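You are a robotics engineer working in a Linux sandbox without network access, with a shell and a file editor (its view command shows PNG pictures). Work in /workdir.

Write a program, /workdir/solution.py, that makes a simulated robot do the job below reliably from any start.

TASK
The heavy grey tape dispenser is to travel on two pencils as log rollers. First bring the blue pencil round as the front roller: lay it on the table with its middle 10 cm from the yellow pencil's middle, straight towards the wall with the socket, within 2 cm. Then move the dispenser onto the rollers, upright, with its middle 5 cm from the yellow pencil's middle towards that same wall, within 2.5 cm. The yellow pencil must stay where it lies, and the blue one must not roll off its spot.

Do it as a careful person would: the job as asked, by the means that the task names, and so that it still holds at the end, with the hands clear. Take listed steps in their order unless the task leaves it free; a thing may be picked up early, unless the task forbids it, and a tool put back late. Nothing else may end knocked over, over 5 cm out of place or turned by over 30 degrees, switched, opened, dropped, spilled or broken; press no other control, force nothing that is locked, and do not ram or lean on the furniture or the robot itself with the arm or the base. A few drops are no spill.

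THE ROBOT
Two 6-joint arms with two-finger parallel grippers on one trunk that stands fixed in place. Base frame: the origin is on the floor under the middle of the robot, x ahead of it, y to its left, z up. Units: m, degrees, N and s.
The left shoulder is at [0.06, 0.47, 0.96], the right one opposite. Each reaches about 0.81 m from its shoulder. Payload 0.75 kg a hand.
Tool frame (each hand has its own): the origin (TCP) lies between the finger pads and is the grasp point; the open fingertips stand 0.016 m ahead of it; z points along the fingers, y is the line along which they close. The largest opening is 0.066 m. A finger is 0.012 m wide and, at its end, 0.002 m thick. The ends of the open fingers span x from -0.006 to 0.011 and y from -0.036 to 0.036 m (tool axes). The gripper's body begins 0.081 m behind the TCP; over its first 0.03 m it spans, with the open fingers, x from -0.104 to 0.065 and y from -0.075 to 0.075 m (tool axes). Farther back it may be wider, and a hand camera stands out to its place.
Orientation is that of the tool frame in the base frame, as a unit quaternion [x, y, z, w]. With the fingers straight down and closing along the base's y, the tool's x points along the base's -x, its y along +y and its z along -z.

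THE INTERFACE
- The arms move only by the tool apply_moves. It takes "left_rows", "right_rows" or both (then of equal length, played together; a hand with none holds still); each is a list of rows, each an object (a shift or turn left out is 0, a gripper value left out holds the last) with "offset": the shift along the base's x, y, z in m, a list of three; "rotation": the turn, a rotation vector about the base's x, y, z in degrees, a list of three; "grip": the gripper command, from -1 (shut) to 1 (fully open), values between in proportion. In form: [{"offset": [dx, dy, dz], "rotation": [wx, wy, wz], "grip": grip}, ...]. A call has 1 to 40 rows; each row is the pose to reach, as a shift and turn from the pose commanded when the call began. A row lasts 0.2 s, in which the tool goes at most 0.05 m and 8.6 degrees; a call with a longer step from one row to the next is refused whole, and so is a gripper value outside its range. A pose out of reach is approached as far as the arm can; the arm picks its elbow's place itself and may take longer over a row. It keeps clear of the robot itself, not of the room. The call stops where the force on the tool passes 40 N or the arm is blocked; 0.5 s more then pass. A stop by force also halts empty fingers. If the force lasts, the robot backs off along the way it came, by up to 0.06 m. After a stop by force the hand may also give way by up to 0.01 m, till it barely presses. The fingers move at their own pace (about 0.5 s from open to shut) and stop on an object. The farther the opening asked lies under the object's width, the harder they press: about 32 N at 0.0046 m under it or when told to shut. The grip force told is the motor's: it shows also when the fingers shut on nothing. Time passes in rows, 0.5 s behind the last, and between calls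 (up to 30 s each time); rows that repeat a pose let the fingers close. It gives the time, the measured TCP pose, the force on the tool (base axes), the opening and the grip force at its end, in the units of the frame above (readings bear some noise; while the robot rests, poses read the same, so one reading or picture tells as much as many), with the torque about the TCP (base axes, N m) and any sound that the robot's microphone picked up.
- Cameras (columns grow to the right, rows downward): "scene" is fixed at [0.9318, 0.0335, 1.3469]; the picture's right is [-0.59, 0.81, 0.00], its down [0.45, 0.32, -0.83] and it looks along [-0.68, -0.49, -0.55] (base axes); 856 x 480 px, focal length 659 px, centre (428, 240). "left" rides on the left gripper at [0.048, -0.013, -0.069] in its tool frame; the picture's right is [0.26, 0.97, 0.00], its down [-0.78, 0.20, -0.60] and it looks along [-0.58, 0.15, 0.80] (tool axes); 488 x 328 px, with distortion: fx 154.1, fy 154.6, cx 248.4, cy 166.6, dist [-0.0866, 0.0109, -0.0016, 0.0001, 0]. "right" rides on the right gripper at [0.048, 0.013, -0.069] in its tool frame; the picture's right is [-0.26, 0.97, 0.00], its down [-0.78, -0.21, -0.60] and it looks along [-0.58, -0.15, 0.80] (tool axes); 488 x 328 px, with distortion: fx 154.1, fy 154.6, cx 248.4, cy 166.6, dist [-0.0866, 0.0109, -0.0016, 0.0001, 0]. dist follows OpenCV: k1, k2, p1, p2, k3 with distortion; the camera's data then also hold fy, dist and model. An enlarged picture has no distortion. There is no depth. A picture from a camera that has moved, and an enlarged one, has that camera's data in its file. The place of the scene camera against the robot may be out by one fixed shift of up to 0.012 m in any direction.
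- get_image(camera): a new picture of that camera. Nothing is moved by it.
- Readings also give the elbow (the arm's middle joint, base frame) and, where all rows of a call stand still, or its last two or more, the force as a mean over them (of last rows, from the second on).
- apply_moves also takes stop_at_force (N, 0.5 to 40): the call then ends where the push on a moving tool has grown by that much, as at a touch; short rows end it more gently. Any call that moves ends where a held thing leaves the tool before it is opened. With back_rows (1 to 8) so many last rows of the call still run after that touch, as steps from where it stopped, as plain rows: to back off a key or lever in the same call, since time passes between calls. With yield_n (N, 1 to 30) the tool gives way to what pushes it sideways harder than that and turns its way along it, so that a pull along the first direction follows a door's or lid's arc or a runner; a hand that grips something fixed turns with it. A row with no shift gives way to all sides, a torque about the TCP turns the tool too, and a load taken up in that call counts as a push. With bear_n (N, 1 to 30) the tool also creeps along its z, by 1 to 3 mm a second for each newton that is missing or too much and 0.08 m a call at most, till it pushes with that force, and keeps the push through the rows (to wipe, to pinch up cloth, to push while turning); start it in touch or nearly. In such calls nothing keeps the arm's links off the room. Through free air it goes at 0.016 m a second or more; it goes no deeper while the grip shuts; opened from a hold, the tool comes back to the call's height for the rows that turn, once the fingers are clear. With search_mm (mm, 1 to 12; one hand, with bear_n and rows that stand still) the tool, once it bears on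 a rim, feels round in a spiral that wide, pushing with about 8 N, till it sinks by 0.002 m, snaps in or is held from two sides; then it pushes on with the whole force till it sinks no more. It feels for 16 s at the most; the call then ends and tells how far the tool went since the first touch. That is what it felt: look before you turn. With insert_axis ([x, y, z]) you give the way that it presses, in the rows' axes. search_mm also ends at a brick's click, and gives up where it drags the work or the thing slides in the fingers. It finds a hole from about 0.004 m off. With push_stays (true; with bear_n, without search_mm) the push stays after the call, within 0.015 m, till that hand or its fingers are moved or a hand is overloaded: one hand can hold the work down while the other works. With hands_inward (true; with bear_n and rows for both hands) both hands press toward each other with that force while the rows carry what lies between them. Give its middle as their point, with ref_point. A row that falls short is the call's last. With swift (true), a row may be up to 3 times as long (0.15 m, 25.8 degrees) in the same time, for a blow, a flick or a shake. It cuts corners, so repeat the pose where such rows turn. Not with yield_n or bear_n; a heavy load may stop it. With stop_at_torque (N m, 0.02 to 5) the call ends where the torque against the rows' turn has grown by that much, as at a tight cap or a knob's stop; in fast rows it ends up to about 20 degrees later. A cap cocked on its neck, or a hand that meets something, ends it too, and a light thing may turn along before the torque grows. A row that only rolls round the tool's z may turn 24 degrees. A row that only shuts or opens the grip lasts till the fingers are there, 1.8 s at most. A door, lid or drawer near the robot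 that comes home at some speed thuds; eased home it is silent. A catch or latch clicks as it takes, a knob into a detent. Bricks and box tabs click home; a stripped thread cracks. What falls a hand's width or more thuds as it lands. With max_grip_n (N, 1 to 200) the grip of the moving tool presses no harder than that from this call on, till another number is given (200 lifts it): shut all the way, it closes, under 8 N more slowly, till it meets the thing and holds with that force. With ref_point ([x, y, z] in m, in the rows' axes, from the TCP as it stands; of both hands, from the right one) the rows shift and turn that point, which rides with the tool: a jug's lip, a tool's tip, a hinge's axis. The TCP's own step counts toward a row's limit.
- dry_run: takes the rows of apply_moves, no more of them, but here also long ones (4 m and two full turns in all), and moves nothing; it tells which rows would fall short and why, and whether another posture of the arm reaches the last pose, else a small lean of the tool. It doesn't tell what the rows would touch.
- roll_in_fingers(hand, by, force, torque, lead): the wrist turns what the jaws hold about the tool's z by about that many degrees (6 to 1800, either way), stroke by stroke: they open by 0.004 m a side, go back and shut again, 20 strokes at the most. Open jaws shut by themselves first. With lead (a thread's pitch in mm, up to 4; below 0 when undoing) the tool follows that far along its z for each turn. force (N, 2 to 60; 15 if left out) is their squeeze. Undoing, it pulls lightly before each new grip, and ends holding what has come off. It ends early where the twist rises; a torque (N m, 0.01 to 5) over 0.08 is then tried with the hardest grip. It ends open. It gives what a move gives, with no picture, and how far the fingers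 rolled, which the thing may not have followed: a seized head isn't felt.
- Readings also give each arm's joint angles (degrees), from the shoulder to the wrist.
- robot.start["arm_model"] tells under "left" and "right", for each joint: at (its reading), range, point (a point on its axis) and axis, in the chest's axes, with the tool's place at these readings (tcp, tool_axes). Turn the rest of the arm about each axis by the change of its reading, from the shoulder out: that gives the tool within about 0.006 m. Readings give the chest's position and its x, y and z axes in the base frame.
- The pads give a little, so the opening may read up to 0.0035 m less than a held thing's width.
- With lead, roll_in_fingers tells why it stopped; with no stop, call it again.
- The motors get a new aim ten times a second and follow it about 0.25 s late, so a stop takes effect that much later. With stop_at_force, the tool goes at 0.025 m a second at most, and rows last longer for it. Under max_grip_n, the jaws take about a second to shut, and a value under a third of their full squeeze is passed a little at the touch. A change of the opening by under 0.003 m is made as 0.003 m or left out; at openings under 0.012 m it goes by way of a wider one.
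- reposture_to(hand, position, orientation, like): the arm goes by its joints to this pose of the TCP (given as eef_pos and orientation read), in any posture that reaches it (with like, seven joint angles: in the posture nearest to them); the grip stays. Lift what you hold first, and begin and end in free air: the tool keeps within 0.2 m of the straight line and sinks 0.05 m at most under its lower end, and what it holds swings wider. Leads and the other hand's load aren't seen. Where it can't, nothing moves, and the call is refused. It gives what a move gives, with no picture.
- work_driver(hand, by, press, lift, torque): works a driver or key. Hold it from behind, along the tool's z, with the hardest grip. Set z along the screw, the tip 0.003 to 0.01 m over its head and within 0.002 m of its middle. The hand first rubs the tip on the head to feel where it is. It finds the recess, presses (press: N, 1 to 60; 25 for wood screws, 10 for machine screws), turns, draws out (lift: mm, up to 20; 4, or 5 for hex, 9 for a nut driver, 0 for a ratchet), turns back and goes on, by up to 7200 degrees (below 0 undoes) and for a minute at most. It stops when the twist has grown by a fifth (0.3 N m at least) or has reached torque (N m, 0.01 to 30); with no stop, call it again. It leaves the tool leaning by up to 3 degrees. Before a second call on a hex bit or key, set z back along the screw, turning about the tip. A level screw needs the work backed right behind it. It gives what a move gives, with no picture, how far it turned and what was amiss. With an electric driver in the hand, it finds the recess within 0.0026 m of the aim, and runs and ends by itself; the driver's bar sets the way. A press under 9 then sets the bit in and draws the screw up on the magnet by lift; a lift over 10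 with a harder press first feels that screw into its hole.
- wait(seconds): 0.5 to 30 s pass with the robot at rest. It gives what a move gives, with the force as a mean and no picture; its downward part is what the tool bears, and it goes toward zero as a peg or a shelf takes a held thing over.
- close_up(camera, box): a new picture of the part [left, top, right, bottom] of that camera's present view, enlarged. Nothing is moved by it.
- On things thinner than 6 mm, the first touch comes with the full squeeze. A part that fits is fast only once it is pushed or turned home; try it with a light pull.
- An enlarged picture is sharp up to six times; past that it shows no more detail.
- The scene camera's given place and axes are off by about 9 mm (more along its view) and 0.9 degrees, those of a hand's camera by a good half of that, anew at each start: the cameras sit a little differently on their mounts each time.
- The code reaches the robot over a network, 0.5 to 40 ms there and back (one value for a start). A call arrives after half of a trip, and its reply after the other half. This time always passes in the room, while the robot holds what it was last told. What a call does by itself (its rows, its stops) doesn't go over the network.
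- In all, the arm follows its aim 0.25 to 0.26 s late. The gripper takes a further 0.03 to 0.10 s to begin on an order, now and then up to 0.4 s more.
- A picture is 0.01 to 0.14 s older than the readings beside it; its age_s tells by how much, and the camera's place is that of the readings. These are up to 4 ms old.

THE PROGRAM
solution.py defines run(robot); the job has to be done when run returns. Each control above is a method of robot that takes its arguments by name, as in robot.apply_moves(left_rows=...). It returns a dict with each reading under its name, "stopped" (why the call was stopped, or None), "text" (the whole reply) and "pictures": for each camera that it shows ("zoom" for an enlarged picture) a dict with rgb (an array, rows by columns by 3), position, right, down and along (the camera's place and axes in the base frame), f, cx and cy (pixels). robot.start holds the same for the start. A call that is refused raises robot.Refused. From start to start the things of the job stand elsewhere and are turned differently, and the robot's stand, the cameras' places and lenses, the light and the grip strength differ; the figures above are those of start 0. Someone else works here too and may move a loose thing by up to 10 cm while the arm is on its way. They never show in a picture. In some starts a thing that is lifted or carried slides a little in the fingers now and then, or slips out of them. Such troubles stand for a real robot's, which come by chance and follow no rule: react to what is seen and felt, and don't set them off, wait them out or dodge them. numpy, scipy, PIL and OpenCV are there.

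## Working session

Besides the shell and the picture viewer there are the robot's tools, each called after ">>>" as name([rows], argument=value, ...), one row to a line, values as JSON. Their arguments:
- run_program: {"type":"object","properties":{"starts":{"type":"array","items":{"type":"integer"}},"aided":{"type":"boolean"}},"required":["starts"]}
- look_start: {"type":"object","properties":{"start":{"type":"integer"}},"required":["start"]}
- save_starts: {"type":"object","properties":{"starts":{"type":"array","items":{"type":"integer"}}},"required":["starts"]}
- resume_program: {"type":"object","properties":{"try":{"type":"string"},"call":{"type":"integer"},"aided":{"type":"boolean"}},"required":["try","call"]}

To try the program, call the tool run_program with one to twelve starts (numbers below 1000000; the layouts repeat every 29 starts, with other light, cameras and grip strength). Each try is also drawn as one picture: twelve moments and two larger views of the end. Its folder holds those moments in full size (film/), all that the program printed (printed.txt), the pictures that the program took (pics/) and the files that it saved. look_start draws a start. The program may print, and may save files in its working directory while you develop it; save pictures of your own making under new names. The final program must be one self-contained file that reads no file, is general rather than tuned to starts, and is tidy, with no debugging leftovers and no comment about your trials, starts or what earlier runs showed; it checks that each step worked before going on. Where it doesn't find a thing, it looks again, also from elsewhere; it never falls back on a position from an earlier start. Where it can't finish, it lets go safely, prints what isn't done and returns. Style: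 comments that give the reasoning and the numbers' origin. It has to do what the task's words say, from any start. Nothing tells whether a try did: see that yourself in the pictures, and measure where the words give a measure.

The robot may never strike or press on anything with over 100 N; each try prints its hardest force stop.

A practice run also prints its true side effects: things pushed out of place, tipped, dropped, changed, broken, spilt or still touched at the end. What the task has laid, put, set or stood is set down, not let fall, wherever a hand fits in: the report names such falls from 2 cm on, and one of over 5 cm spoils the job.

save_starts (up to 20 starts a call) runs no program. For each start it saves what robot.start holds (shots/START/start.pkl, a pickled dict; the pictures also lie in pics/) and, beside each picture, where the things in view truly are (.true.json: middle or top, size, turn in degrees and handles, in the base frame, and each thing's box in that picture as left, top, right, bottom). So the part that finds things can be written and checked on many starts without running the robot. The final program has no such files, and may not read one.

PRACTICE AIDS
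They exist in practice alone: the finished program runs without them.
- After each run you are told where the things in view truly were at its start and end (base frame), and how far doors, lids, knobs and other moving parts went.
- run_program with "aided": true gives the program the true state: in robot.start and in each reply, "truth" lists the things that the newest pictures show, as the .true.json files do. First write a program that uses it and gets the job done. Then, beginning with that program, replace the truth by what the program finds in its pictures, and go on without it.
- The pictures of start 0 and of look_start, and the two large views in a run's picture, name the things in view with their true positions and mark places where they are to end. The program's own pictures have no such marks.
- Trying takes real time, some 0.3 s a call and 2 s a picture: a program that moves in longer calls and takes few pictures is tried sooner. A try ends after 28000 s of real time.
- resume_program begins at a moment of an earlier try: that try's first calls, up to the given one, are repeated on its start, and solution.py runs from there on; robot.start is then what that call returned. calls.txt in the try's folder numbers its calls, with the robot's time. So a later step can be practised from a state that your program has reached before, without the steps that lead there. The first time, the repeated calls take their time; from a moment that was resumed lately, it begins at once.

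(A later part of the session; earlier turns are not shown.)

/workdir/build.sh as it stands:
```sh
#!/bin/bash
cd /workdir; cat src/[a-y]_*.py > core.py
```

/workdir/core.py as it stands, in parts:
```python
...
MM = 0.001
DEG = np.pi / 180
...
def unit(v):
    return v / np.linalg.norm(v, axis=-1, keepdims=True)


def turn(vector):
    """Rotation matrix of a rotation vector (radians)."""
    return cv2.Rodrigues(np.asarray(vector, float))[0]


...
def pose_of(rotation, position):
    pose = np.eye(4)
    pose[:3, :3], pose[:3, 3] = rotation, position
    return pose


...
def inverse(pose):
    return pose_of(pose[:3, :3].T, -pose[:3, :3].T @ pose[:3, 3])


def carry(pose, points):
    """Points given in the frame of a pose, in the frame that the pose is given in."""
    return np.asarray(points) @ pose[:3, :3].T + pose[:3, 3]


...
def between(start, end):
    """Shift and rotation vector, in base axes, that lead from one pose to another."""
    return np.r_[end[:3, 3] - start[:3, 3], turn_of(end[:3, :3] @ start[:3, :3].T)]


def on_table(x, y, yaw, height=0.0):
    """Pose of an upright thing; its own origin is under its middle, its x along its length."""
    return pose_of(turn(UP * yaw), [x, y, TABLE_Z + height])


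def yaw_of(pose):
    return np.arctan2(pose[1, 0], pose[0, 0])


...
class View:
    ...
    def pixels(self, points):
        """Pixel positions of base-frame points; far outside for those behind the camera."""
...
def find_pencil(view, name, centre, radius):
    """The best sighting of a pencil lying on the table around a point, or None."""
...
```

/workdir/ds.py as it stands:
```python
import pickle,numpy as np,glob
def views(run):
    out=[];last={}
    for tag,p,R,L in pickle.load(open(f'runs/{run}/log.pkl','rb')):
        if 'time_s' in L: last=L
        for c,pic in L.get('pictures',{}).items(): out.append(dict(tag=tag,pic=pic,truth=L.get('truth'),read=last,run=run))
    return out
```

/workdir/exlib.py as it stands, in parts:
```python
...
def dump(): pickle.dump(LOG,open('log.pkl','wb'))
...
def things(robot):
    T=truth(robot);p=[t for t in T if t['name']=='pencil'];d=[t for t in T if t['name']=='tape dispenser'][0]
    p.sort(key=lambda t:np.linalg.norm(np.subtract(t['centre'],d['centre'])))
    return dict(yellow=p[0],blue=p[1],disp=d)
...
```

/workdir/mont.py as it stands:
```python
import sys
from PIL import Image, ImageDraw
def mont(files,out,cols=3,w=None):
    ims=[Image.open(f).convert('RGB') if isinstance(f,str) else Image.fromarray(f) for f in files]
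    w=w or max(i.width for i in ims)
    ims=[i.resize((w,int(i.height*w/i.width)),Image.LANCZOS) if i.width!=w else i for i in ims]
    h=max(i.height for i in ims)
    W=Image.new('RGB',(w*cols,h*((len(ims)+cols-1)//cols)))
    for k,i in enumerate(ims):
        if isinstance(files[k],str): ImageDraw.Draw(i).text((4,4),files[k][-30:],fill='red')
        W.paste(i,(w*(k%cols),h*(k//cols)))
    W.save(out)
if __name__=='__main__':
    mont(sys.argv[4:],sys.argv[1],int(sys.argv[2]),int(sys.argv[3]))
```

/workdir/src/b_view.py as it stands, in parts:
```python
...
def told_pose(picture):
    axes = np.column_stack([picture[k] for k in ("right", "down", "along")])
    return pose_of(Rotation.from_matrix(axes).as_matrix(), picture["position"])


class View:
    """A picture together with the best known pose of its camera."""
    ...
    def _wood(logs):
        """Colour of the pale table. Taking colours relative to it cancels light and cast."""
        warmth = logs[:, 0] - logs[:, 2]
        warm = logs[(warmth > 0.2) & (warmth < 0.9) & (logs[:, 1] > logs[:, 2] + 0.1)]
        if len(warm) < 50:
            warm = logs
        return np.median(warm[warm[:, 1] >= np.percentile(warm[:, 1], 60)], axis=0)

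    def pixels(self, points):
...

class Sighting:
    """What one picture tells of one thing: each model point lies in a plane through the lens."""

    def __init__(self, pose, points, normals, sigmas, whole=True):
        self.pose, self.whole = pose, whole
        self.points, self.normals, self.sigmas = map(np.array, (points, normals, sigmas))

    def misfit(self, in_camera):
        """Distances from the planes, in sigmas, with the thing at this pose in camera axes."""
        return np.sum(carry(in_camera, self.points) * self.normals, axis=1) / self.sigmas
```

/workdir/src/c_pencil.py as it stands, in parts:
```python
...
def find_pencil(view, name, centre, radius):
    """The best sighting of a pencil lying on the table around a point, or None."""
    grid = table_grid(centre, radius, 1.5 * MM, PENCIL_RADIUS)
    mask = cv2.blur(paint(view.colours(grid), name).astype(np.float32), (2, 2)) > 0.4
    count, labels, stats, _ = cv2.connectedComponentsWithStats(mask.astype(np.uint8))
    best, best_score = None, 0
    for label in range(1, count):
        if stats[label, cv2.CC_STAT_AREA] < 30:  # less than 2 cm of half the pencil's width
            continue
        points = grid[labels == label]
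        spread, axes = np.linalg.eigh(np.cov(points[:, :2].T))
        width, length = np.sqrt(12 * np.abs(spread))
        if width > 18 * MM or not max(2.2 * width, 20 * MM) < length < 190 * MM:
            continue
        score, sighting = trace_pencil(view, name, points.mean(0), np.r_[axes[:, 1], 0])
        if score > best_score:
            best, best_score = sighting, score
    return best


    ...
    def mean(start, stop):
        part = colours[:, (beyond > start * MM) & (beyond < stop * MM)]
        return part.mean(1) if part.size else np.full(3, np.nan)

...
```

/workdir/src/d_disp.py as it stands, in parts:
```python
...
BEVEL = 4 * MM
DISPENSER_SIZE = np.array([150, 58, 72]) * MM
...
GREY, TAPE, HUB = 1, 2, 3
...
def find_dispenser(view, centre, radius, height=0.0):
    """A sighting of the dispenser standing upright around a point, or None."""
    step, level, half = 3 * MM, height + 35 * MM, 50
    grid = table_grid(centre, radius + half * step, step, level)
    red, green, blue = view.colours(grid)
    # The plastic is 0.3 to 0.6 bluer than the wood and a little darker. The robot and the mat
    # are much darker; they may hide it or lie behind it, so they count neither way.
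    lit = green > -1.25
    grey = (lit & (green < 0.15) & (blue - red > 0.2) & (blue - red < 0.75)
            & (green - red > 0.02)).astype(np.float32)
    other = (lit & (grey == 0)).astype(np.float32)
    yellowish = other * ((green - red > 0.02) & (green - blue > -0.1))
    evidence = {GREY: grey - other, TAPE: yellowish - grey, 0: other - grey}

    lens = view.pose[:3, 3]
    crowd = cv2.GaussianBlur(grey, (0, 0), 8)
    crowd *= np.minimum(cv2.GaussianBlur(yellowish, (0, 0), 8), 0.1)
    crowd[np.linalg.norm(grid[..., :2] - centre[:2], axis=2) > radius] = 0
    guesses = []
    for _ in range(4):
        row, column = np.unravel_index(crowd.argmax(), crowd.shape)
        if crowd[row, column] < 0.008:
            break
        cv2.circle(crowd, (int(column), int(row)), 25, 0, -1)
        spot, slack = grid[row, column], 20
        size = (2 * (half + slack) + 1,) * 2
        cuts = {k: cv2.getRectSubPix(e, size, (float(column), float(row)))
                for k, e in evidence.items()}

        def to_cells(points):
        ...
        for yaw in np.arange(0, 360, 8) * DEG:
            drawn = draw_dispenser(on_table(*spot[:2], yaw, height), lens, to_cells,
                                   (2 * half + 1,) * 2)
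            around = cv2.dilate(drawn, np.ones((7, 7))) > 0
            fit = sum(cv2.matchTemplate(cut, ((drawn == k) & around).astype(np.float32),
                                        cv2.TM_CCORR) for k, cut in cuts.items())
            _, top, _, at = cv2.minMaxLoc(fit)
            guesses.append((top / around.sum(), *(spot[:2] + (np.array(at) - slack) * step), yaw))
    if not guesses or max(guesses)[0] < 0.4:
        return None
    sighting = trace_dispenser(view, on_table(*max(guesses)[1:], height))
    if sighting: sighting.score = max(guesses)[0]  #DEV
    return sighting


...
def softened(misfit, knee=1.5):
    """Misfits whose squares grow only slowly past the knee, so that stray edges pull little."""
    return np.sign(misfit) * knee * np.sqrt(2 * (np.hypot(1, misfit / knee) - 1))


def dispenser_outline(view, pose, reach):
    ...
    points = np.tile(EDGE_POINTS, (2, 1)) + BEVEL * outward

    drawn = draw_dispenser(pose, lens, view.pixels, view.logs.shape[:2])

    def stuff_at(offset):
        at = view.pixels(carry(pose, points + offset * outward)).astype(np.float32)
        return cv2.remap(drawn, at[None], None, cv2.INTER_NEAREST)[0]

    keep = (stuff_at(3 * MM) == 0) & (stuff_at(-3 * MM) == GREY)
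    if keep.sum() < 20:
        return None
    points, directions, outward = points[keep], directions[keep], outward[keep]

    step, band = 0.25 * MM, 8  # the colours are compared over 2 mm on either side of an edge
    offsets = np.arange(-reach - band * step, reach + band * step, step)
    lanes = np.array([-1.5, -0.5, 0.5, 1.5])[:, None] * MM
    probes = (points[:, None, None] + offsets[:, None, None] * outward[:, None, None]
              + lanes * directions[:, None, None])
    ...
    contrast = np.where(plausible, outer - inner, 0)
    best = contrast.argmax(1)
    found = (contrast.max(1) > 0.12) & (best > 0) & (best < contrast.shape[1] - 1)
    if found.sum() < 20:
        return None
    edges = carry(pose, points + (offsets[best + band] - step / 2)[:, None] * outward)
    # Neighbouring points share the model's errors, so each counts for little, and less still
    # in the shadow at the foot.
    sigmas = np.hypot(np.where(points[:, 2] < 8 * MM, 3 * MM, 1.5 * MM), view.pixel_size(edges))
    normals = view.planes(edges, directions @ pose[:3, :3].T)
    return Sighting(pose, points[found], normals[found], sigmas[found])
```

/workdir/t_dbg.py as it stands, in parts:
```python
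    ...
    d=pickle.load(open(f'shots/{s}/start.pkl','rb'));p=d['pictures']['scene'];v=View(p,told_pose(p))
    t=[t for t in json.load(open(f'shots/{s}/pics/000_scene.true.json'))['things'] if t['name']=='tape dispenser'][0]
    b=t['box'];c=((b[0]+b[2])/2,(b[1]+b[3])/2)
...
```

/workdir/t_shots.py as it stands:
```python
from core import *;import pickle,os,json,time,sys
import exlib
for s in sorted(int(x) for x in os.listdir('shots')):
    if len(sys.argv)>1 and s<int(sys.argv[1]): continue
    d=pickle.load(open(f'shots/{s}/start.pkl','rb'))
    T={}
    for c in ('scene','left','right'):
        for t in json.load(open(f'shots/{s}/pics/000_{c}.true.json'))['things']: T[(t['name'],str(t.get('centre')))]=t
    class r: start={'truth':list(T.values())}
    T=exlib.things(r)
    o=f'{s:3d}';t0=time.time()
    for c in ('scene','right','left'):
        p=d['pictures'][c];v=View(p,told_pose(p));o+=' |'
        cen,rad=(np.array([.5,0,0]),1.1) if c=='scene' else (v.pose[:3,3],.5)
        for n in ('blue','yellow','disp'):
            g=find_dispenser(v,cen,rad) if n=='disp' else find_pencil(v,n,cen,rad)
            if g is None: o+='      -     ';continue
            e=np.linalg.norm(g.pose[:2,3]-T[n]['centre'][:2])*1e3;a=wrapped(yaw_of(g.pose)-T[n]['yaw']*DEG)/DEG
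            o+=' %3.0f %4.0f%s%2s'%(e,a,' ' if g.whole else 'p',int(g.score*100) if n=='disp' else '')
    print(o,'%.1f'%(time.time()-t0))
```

View /workdir/pics/a.png

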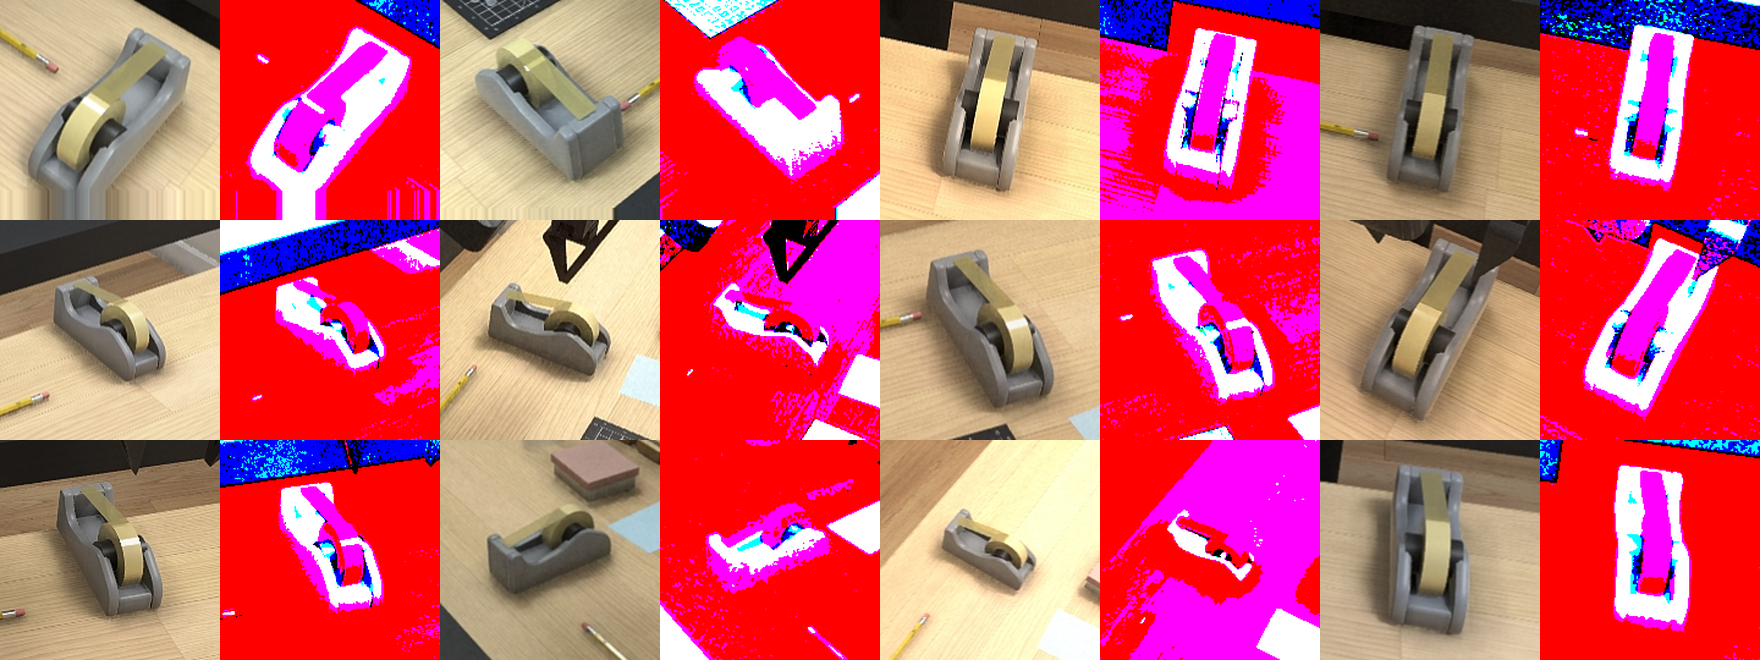

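```bash
cd /workdir; python3 - <<'E'
import re
s=open('src/d_disp.py').read()
a=s.index("    # The plastic is 0.3");b=s.index("    crowd[np.linalg.norm")
s=s[:a]+'''    # The plastic is darker than the wood and 0.3 to 0.6 bluer, less so on its shaded flanks,
    # which the wood lights. What is much darker (the robot, the mat, deep shade) may hide it
    # or lie behind it, and counts neither way.
    bluer, lit = blue - red, green > -1.25
    grey = lit & (green < 0.1) & (bluer > np.minimum(0.24 + 0.2 * green, 0.2)) & (bluer < 0.75)
    other = lit & ~grey & ((green > -0.6) | (bluer < -0.1))
    grey, other = grey.astype(np.float32), other.astype(np.float32)
    yellowish = other * ((green - red > -0.03) & (green - blue > -0.1))
    evidence = {GREY: grey - other, TAPE: yellowish - grey, 0: other - grey,
                HUB: np.nan_to_num(np.clip(-4 * (green + 0.7), -2, 2))}

    # The likely places are grey patches with bare wood around them.
    lens = view.pose[:3, 3]
    wood = ((np.abs(green) < 0.5) & (np.abs(bluer) < 0.25)).astype(np.float32)
    crowd = cv2.GaussianBlur(grey, (0, 0), 8) * cv2.blur(wood, (81, 81)) ** 2
'''+s[b:]
s=s.replace("for _ in range(4):\n        row","for _ in range(6):\n        row").replace("< 0.008:","< 0.02:")
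open('src/d_disp.py','w').write(s)
s=open('src/b_view.py').read()
s=s.replace('''        return np.median(warm[warm[:, 1] >= np.percentile(warm[:, 1], 60)], axis=0)
''','''        level = np.percentile(warm[:, 1], 80)
        # Burnt-out pixels have lost their colour, so the hue is taken from those next in line.
        warm = warm[warm[:, 0] <= max(np.log(250 + 8), np.percentile(warm[:, 0], 30))]
        hue = np.median(warm[warm[:, 1] >= np.percentile(warm[:, 1], 65)], axis=0)
        return (hue - hue[1] + level).astype(np.float32)
''')
open('src/b_view.py','w').write(s)
E
./build.sh; python3 t_shots.py | cut -c1-45 | paste - - -
cat > t_ds.py <<'E'
from core import *;import json,time,sys,exlib,pickle
from ds import views
from mont import mont
def true_things(v,s):
    class r: start={'truth':json.load(open(f'shots/{s}/pics/000_scene.true.json'))['things']}
    T=exlib.things(r)
    for t in v['truth'] or []:
        if t['name']=='tape dispenser':T['disp']=t
    return T
if __name__=='__main__':
  out=[];bad=[]
  for s in (0,3,9,14,24,58):
    o=f'{s}:'
    for v in views(f'004_start{s}'):
        n=v['tag'].split(':')[1]
        if n not in('blue','yellow','disp'):continue
        T=true_things(v,s);w=View(v['pic'],told_pose(v['pic']));cen=np.array(T[n]['centre'])
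        g=find_dispenser(w,cen,.15) if n=='disp' else find_pencil(w,n,cen,.25)
        o+=' '+v['tag'][:v['tag'].index(':')+2]+('-' if g is None else '+' if g.whole else 'p')
        if g is None or not g.whole:
            im=v['pic']['rgb'].copy();cv2.putText(im,f"{s} {v['tag']} {g is not None}",(5,25),0,.9,(255,0,0),2);bad.append(im)
        if g: out.append((s,v['tag'],n,g,T[n],told_pose(v['pic']),v['read']))
    print(o)
  pickle.dump(out,open('sight.pkl','wb'));mont(bad,'pics/a.png',7,260)
E
python3 t_ds.py
```

```text
  0 |      -        7   -0         -      |  	  1 |  10    0      7    0         -      |  	  2 |  30   -0     30   -0     28    0 74 |  
  3 |   8   -2p     5   -1      1    1 81 |  	  4 |  28   -0     27   -0         -      |  	  5 |  20   -1     17   -0     20   -1 64 |  
  6 |   7   -0p     8   -0         -      |  	  7 |  17   -0p    16   -0p        -      |  	  8 |  13    1     15    1     18    1 69 |  
  9 |  24    0     27    1         -      |  	 10 |  28    0     32    1         -      |  	 11 |  20    1     20    1     16   -0 71 |  
 12 |  15    0p    15    0         -      |  	 13 |   9    1     10    1     26   -0 73 |  	 14 |  16   -0p    16   -0p        -      |  
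 15 |  18    0     15    0     10   -0 63 |  	 16 |  28   -2     35   -1         -      |  	 17 |  15    0p    16   -0         -      |  
 18 |   6    0      4    0         -      |  	 19 |  34   -0     34   -0         -      |  	 20 |  21   -1     16   -1         -      |  
 21 |  10    1p     7    1         -      |  	 22 |  23    0     24    1         -      |  	 23 |  23    0     28    0         -      |  
 24 |  28    2         -           -      |  	 25 |  19    0p    18   -1         -      |  	 26 |  12    1p        -           -      |  
 27 |  10    0     11    0         -      |  	 28 |  20    0     20    0     14    1 70 |  	 29 |  14   -0p    13   -0      9   -0 66 |  
 30 |  24    1     21    1         -      |  	 58 |      -        6    0p        -      |  	 87 |  10   -0p    11    0p    16    1 76 |  
0: scene:y+ scene:b+ scene:d+ survey:y+ survey:b+ survey:d- b20:bp b20:y- b10:b- b10:y- d22:y+ d22:b+ d22:d+ d10:y+ d10:bp d10:d+ d16:y+ d16:b+ d16:d+ y16:y+ y16:b+ y16:d-
3: scene:y+ scene:b+ scene:d+ survey:y+ survey:b+ survey:d- b20:bp b20:y+ b10:b+ b10:y- d22:y+ d22:b+ d22:d+ d10:y- d10:bp d10:d+ d16:yp d16:bp d16:d+ y16:y+ y16:b+ y16:dp
9: scene:y+ scene:b+ scene:d+ survey:y+ survey:b+ survey:d- b20:bp b20:y+ b10:bp b10:y- d22:y+ d22:b+ d22:d+ d10:y+ d10:b- d10:d+ d16:y+ d16:bp d16:d+ y16:y+ y16:b+ y16:d-
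14: scene:y+ scene:b+ scene:dp survey:y+ survey:b+ survey:d- b20:bp b20:yp b10:bp b10:y- d22:y+ d22:bp d22:d+ d10:yp d10:d+ d16:yp d16:b- d16:d+ y16:y+ y16:b+ y16:d-
24: scene:yp scene:b- scene:dp survey:y+ survey:b+ survey:d- b20:bp b20:y+ b10:b+ b10:y- d22:y+ d22:bp d22:d+ d10:yp d10:b- d10:d+ d16:yp d16:bp d16:d+ y16:y+ y16:b+ y16:dp
58: scene:y+ scene:b+ scene:dp survey:y+ survey:b+ survey:d- b20:bp b20:y+ b10:bp b10:y- d22:y+ d22:b+ d22:d+ d10:y+ d10:bp d10:d+ d16:y+ d16:b+ d16:d+ y16:y+ y16:bp y16:d-
```

View /workdir/pics/a.png

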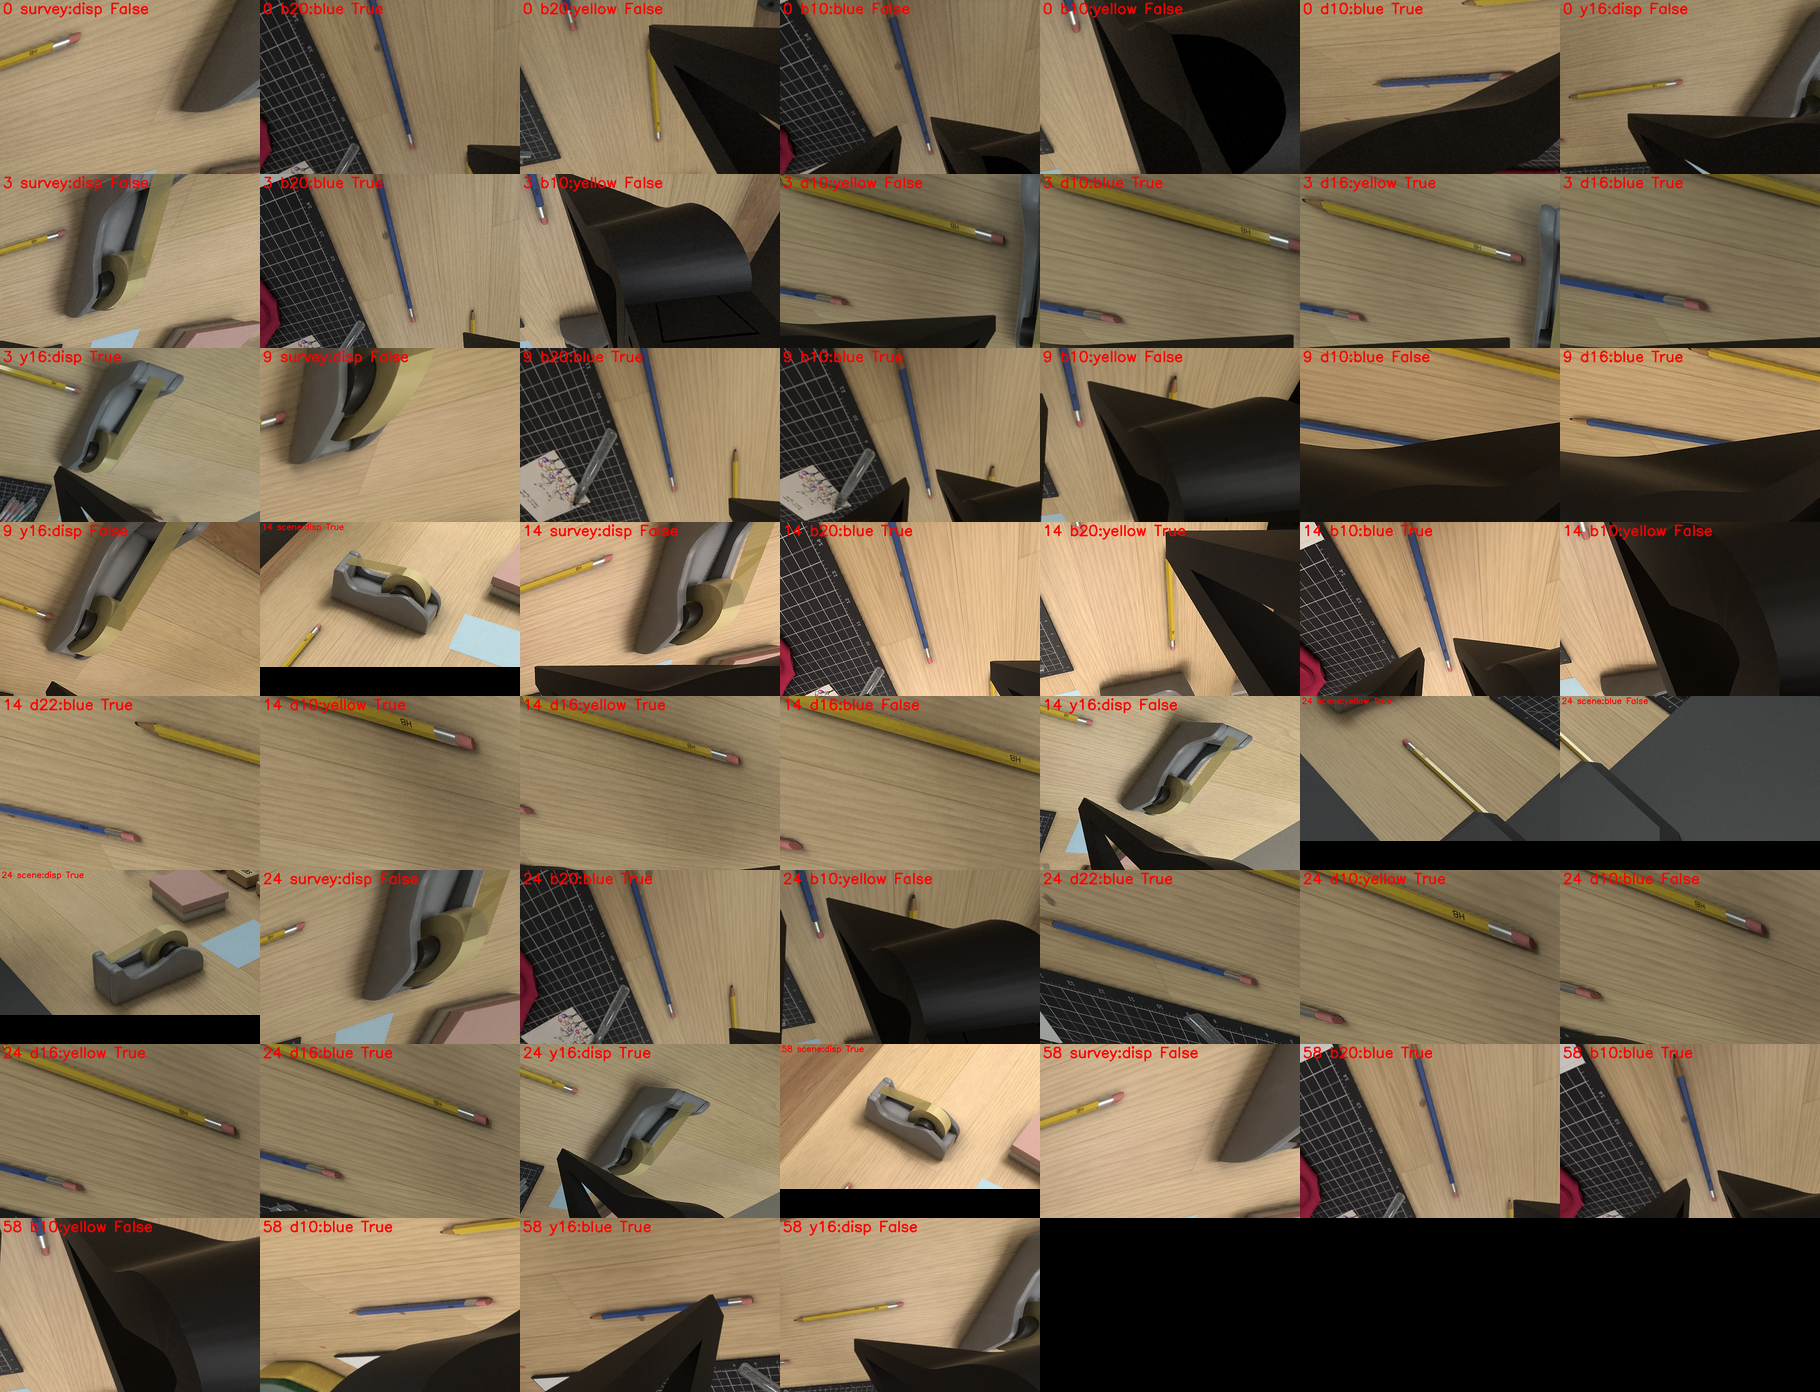

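```bash
cd /workdir; cat > t_ov.py <<'E'
from core import *;import core,pickle,json
from ds import views
from mont import mont
from t_ds import true_things
a=[];ext=[]
for s in (0,3,9,14,24,58):
    for v in views(f'004_start{s}'):
        p=v['pic'];h,w=p['rgb'].shape[:2]
        if w<500 and 'dist' not in p: ext.append([-p['cx']/p['f'],(w-p['cx'])/p['f'],-p['cy']/p['f'],(h-p['cy'])/p['f']])
        if (s,v['tag']) not in [(3,'scene:disp'),(14,'scene:disp'),(24,'scene:disp'),(9,'d10:disp'),(24,'d16:disp'),(58,'d22:disp')]:continue
        W=View(p,told_pose(p));g=find_dispenser(W,np.array(true_things(v,s)['disp']['centre']),.15)
        im=cv2.resize(p['rgb'],None,fx=2,fy=2)
        u=W.pixels(carry(g.pose,g.points))*2
        for q in u: cv2.circle(im,(int(q[0]),int(q[1])),2,(255,0,0),-1)
        c=(u.min(0)+u.max(0))/2;r=int(np.ptp(u,axis=0).max()*1.15)
        a.append(cv2.getRectSubPix(im,(r,r),tuple(c)))
mont(a,'pics/a.png',3,500);print(np.min(ext,0),np.max(ext,0))
orig=core.dispenser_outline
def dbg(view,pose,reach):
    g=orig(view,pose,reach);print('  ',np.round(pose[:3,3],3),round(yaw_of(pose)/DEG),g and len(g.points),end='');return g
core.dispenser_outline=dbg
for s in (1,4,9,10,18,19,22,27):
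    d=pickle.load(open(f'shots/{s}/start.pkl','rb'));p=d['pictures']['scene'];print(s,end='');find_dispenser(View(p,told_pose(p)),np.array([.5,0,0]),1.1);print()
E
python3 t_ov.py
```

```text
[-1.9539 -0.9357 -1.3113 -0.5273] [ 0.5767  1.9548 -0.0885  0.6957]
1
4
9
10
18
19
22
27
```

View /workdir/pics/a.png

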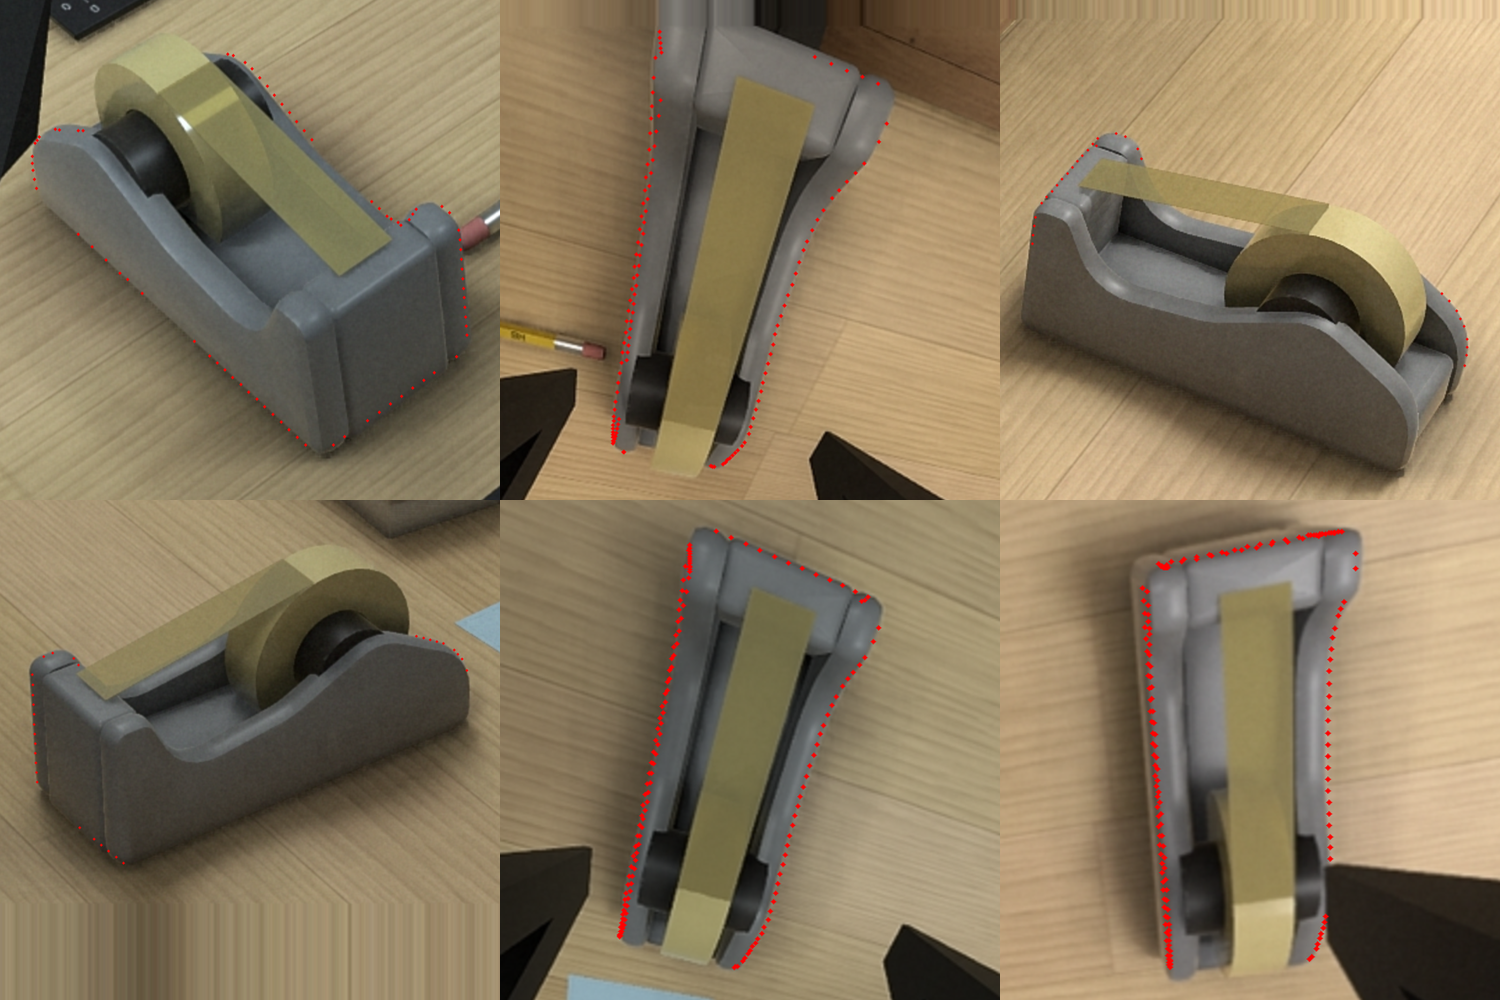

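```bash
cd /workdir; python3 - <<'E'
s=open('src/d_disp.py').read()
s=s.replace('''    keep = (stuff_at(3 * MM) == 0) & (stuff_at(-3 * MM) == GREY)
''','''    # A flank seen from within 20 degrees of straight above mirrors the wood. There the grey
    # ends at the flank's upper edge, not at its foot.
    steep = np.abs(outward[:, 2]) < np.sin(20 * DEG)
    on_flank = (np.abs(points[:, :2]) > DISPENSER_SIZE[:2] / 2 - 0.5 * MM).any(1)
    foot = points[:, 2] < 2 * BEVEL
    keep = np.where(steep & on_flank, ~foot, stuff_at(3 * MM) == 0) & (stuff_at(-3 * MM) == GREY)
    keep &= (stuff_at(3 * MM) == 0) | (np.abs(directions[:, 2]) < 0.6)
''').replace("np.where(points[:, 2] < 8 * MM, 3","np.where(foot[keep], 3")
open('src/d_disp.py','w').write(s)
E
./build.sh; cat > t_x.py <<'E'
import re,pickle
s=open('core.py').read().replace("    if not guesses or max","    print([np.round(max(guesses[i:i+45]),2)[:3].tolist() for i in range(0,len(guesses),45)])\n    if not guesses or max")
exec(s)
for s in (1,4,9,10,18,19,22,27):
    d=pickle.load(open(f'shots/{s}/start.pkl','rb'));p=d['pictures']['scene'];print(s,end='');find_dispenser(View(p,told_pose(p)),np.array([.5,0,0]),1.1)
E
python3 t_x.py
```

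```text
1[[0.09, -0.66, 0.13], [0.1, -0.58, 0.16], [0.1, -0.39, 0.05], [0.12, -0.47, -0.04], [0.18, -0.56, 0.23], [0.18, -0.64, 0.21]]
4[[0.26, 0.08, -0.9], [0.13, -0.43, 0.33], [0.35, -0.62, 0.21], [0.19, 0.19, -0.75], [0.35, 0.01, -0.84], [0.16, 0.16, -0.92]]
9[[0.25, -0.56, 0.33], [0.2, -0.18, -0.97], [0.27, -0.56, 0.28], [0.26, -0.54, 0.5], [0.22, -0.0, -0.85], [0.14, -0.46, 0.41]]
10[[0.13, -0.5, -0.36], [0.13, -0.47, -0.17], [0.14, 0.12, 0.82], [0.14, -0.02, 0.82], [0.14, 0.11, 0.82], [0.14, -0.1, 0.88]]
18[[0.2, 0.08, -0.98], [0.12, 0.17, -0.94], [0.33, 0.07, -1.05], [0.3, 0.02, -0.97], [0.22, 0.12, -1.05], [0.26, 0.18, -0.76]]
19[[0.15, 0.07, -0.83], [0.18, 0.12, -0.81], [0.12, -0.09, -0.9], [0.16, 0.12, -0.9], [0.15, 0.12, -0.96], [0.15, 0.13, -0.89]]
22[[0.22, 0.15, -0.91], [0.17, 0.15, -0.72], [0.34, 0.14, -0.99], [0.35, 0.1, -0.94], [0.25, 0.08, -0.87], [0.19, 0.18, -0.64]]
27[[0.16, -0.44, 0.33], [0.18, -0.45, 0.51], [0.15, -0.47, 0.33], [0.17, -0.44, 0.51], [0.24, -0.41, 0.57], [0.16, -0.44, 0.33]]
```

```bash
cd /workdir; python3 - <<'E'
s=open('src/d_disp.py').read()
s=s.replace('''    crowd[np.linalg.norm(grid[..., :2] - centre[:2], axis=2) > radius] = 0
''','''    crowd *= in_work_space(grid) & (np.linalg.norm(grid[..., :2] - centre[:2], axis=2) < radius)
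''')
open('src/d_disp.py','w').write(s)
s=open('src/b_view.py').read()
s=s.replace('''class Sighting:''','''def in_work_space(points):
    """Ahead of the robot's stand and within an arm's length of a shoulder (0.06, +-0.47)."""
    x, y = points[..., 0], points[..., 1]
    return (x > 0.18) & (np.hypot(x - 0.06, np.abs(y) - 0.47) < 0.85)


class Sighting:''')
open('src/b_view.py','w').write(s)
s=open('src/c_pencil.py').read()
s=s.replace("connectedComponentsWithStats(mask.astype(np.uint8))","connectedComponentsWithStats(np.uint8(mask & in_work_space(grid)))")
open('src/c_pencil.py','w').write(s)
E
cat > src/f_kin.py <<'E'
# ---------------------------------------------------------------------------- kinematics

JOINTS = [0, 1, 3, 4, 5, 6]  # the readings list seven joints, of which the third is fixed


class Kinematics:
    """Joint angles (radians) to tool pose and back, from the robot's own arm model."""

    def __init__(self, start, side):
        model = start["arm_model"][side]
        chest = pose_of(np.transpose(start["chest axes"]), start["chest position"])
        self.at = np.array(model["at"])[JOINTS] * DEG
        self.limits = np.array(model["range"])[JOINTS] * DEG
        self.points = carry(chest, model["point"])[JOINTS]
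        self.axes = unit(np.array(model["axis"])[JOINTS]) @ chest[:3, :3].T
        axes = Rotation.from_matrix(np.transpose(model["tool_axes"])).as_matrix()
        self.tool = chest @ pose_of(axes, model["tcp"])

    def chain(self, angles):
        """The tool's pose, and a point and the axis of each joint."""
        moved, points, axes = np.eye(4), [], []
        for point, axis, angle in zip(self.points, self.axes, angles - self.at):
            points.append(carry(moved, point))
            axes.append(moved[:3, :3] @ axis)
            rotation = turn(axis * angle)
            moved = moved @ pose_of(rotation, point - rotation @ point)
        return moved @ self.tool, np.array(points), np.array(axes)

    def forward(self, angles):
        return self.chain(angles)[0]

    def jacobian(self, angles):
        tool, points, axes = self.chain(angles)
        return np.c_[np.cross(axes, tool[:3, 3] - points), axes].T

    def solve(self, pose, angles):
        """Joint angles near the given ones that put the tool at a pose, or None."""
        for _ in range(60):
            gap = between(self.forward(angles), pose)
            if np.abs(gap).max() < 1e-5:
                return angles
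            jacobian = self.jacobian(angles)
            step = np.linalg.solve(jacobian.T @ jacobian + 1e-5 * np.eye(6), jacobian.T @ gap)
            angles = angles + step / max(1, np.abs(step).max() / 0.3)
        return None


E
./build.sh; python3 t_shots.py | cut -c1-45 | paste - - - ; python3 t_ds.py >/dev/null; cat > t_pnp.py <<'E'
from core import *;import pickle,collections
np.set_printoptions(precision=1,suppress=True,linewidth=200)
S=pickle.load(open('sight.pkl','rb'));G=collections.OrderedDict()
for s,tag,n,g,T,told,read in S: G.setdefault((s,tag.split(':')[0]),[]).append((n,g,T,told))
for (s,tag),L in G.items():
    if len(L)<2: continue
    told=L[0][3];sg=np.array([.03]*3+[.1]*3)
    def cam(x): return pose_of(turn(x[3:]*sg[3:])@told[:3,:3],told[:3,3]+x[:3]*sg[:3])
    f=lambda x:np.concatenate([softened(g.misfit(inverse(cam(x))@on_table(*T['centre'][:2],T['yaw']*DEG))) for n,g,T,_ in L]+[x])
    r=least_squares(f,np.zeros(6));sd=np.sqrt(np.diag(np.linalg.inv(r.jac.T@r.jac)))*sg/([MM]*3+[DEG]*3)
    print(s,tag.ljust(6),r.x*sg/([MM]*3+[DEG]*3),'sd %.1f %.1f'%(sd[:3].max(),sd[3:].max()),' '.join('%s%.1f'%(n[0],np.sqrt(np.mean(g.misfit(inverse(cam(r.x))@on_table(*T['centre'][:2],T['yaw']*DEG))**2))) for n,g,T,_ in L))
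E
python3 t_pnp.py
```

```text
  0 |      -        7   -0     14    1p77 |  	  1 |  10    0      7    0         -      |  	  2 |  30   -0     30   -0     27    1 74 |  
  3 |   8   -2p     5   -1      1    1 81 |  	  4 |  28   -0     27   -0     21   -0 78 |  	  5 |  20   -1     17   -0     22   -1 64 |  
  6 |   7   -0p     8   -0     12   -1 67 |  	  7 |  17   -0p    16   -0p        -      |  	  8 |  13    1     15    1     22    1 69 |  
  9 |  24    0     27    1     20   -0 81 |  	 10 |  28    0     32    1         -      |  	 11 |  20    1     20    1     15    0 76 |  
 12 |  15    0p    15    0     19    1 78 |  	 13 |   9    1     10    1     23   -0 73 |  	 14 |  16   -0p    16   -0p        -      |  
 15 |  18    0     15    0      8    1 63 |  	 16 |  28   -2     35   -1     25   -0p70 |  	 17 |  15    0p    16   -0     12    0 68 |  
 18 |   6    0      4    0         -      |  	 19 |  34   -0     34   -0     15    1 75 |  	 20 |  21   -1     16   -1     32    1 68 |  
 21 |  10    1p     7    1     12    1p74 |  	 22 |  23    0     24    1         -      |  	 23 |  23    0     28    0     33    0 81 |  
 24 |  28    2         -           -      |  	 25 |  19    0p    18   -1     17   -1p70 |  	 26 |  12    1p        -           -      |  
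 27 |  10    0     11    0     10    0 69 |  	 28 |  20    0     20    0     15    1 73 |  	 29 |  14   -0p    13   -0      9   -0 68 |  
 30 |  24    1     21    1     12    2 75 |  	 58 |      -        6    0p        -      |  	 87 |  10   -0p    11    0p    17    1 76 |  
0 scene  [-7.9 -7.6 -8.2  0.5  0.8  0.3] sd 4.8 0.4 y1.4 b0.5 d0.7
0 survey [ 1.8  6.3 -8.8 -3.2 -0.5 -1.4] sd 9.9 2.3 y0.7 b0.8
0 d22    [ 5.5 -3.6 -5.6 -1.1  0.2 -1.9] sd 2.2 0.5 y2.3 b1.2 d0.5
0 d10    [ 5.3 -4.5 -5.  -0.9  0.4 -0.8] sd 1.2 0.5 y2.0 b1.5 d0.6
0 d16    [ 6.  -3.3 -6.1 -1.3  0.3 -1.4] sd 1.3 0.4 y2.2 b1.1 d0.5
0 y16    [  4.    4.3 -10.   -3.   -0.4  -1.3] sd 5.5 1.5 y0.4 b0.5
3 scene  [-2.1 -6.6 -9.7 -0.3 -0.3  0.9] sd 4.7 0.4 y1.4 b0.5 d0.5
3 survey [-22.5   4.9   5.9   1.   -2.6   1. ] sd 9.7 2.0 y0.5 b0.7
3 b20    [14.3 -1.8  3.1  0.9  2.7  1.1] sd 10.0 2.3 b0.4 y0.3
3 d22    [-2.6  4.7 -7.4  1.7 -2.8 -2.2] sd 2.7 0.6 y1.0 b0.5 d0.3
3 d10    [ 4.4  7.4 -4.1  1.2 -0.2 -2.5] sd 2.3 0.8 b0.4 d0.2
3 d16    [ 2.7  6.5 -5.6  1.5 -1.3 -2.5] sd 2.6 0.8 y1.1 b0.2 d0.2
3 y16    [-0.4  8.  -9.8  0.8 -2.6 -2.1] sd 2.4 0.7 y0.6 b0.7 d0.5
9 scene  [ 5.6 -5.2 -3.  -0.  -1.1  0. ] sd 8.5 0.8 y2.4 b0.7 d0.5
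9 survey [-7.6  0.7 -0.3  1.1 -2.6  1.8] sd 8.9 1.9 y0.2 b0.2
9 b20    [13.7  8.8 -2.3  0.3  0.9  1.8] sd 10.1 2.2 b0.3 y0.3
9 d22    [-0.7 -4.6 -7.5  2.1 -2.   0.1] sd 3.0 0.7 y1.3 b0.4 d0.3
9 d10    [ 2.6 -4.7 -5.4  1.9 -0.1 -0.5] sd 2.1 0.8 y0.7 d0.4
9 d16    [ 0.9 -3.4 -6.8  1.8 -1.3 -0.5] sd 2.0 0.6 y1.5 b0.8 d0.3
9 y16    [-15.2  -1.5 -18.1   2.8  -4.4   1.3] sd 4.0 1.1 y0.2 b0.6
14 scene  [11.  -5.  -3.8 -0.2  0.1  0.4] sd 7.8 0.5 y1.5 b0.7 d0.4
14 survey [-14.8  -0.3  -8.2   3.   -3.9  -0.9] sd 11.0 2.4 y1.0 b0.9
14 b20    [-1.6  9.4 -4.5  1.8 -0.3 -0.8] sd 17.9 4.0 b0.1 y0.0
14 d22    [-2.   1.6  4.5  2.7  0.8 -2.1] sd 2.7 0.6 y1.0 b0.5 d0.3
14 d10    [ 7.5 -1.   2.9  3.4  3.6 -2.4] sd 2.5 0.9 y0.5 d0.3
14 d16    [ 4.6 -4.7  4.1  4.1  2.3 -2.4] sd 3.8 1.1 y0.3 d0.3
14 y16    [-10.4   3.3   0.4   3.1  -2.3  -2. ] sd 6.1 1.5 y0.2 b0.4
24 scene  [-7.5 16.5 20.4  0.6  1.1 -0.2] sd 14.1 0.8 y0.7 d0.3
24 survey [-12.   -0.5   4.4   1.7  -0.6  -2.3] sd 9.7 2.0 y0.3 b0.4
24 b20    [13.2  2.1  1.4  0.1  2.8 -2.2] sd 10.2 2.2 b0.3 y0.3
24 d22    [-3.  -3.3  9.  -0.1  1.3  2.3] sd 2.5 0.5 y0.6 b0.5 d0.3
24 d10    [ 4.5 -3.6  9.5  0.2  3.1  3. ] sd 2.2 0.8 y0.4 d0.3
24 d16    [ 1.1 -2.7  8.9 -0.2  2.   2.7] sd 2.2 0.6 y0.4 b0.2 d0.3
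24 y16    [-2.5  1.1  8.  -0.1  1.1  1.9] sd 3.1 0.8 y0.7 b0.5 d0.4
58 scene  [  3.2  23.8 -13.5  -0.7   0.4   0. ] sd 7.6 0.6 y1.8 b0.4 d0.3
58 survey [-3.4  8.  -4.5 -2.2  0.3 -2.1] sd 9.7 2.2 y0.7 b0.8
58 b20    [12.3 -2.6 -1.4 -0.5  3.2 -2. ] sd 9.9 2.1 b0.2 y0.3
58 d22    [-2.4 -2.4 -0.4 -0.4  0.5 -2.5] sd 2.2 0.5 y2.9 b1.3 d0.5
58 d10    [-4.4 -0.7 -3.2 -1.1 -0.2 -1.8] sd 1.4 0.6 y1.3 b0.7 d0.6
58 d16    [-2.3 -1.4 -1.  -0.6  0.6 -2. ] sd 1.4 0.4 y2.6 b1.3 d0.7
58 y16    [ 3.7  3.4 -4.1 -1.6  1.8 -2. ] sd 8.4 2.2 y0.1 b0.1
```

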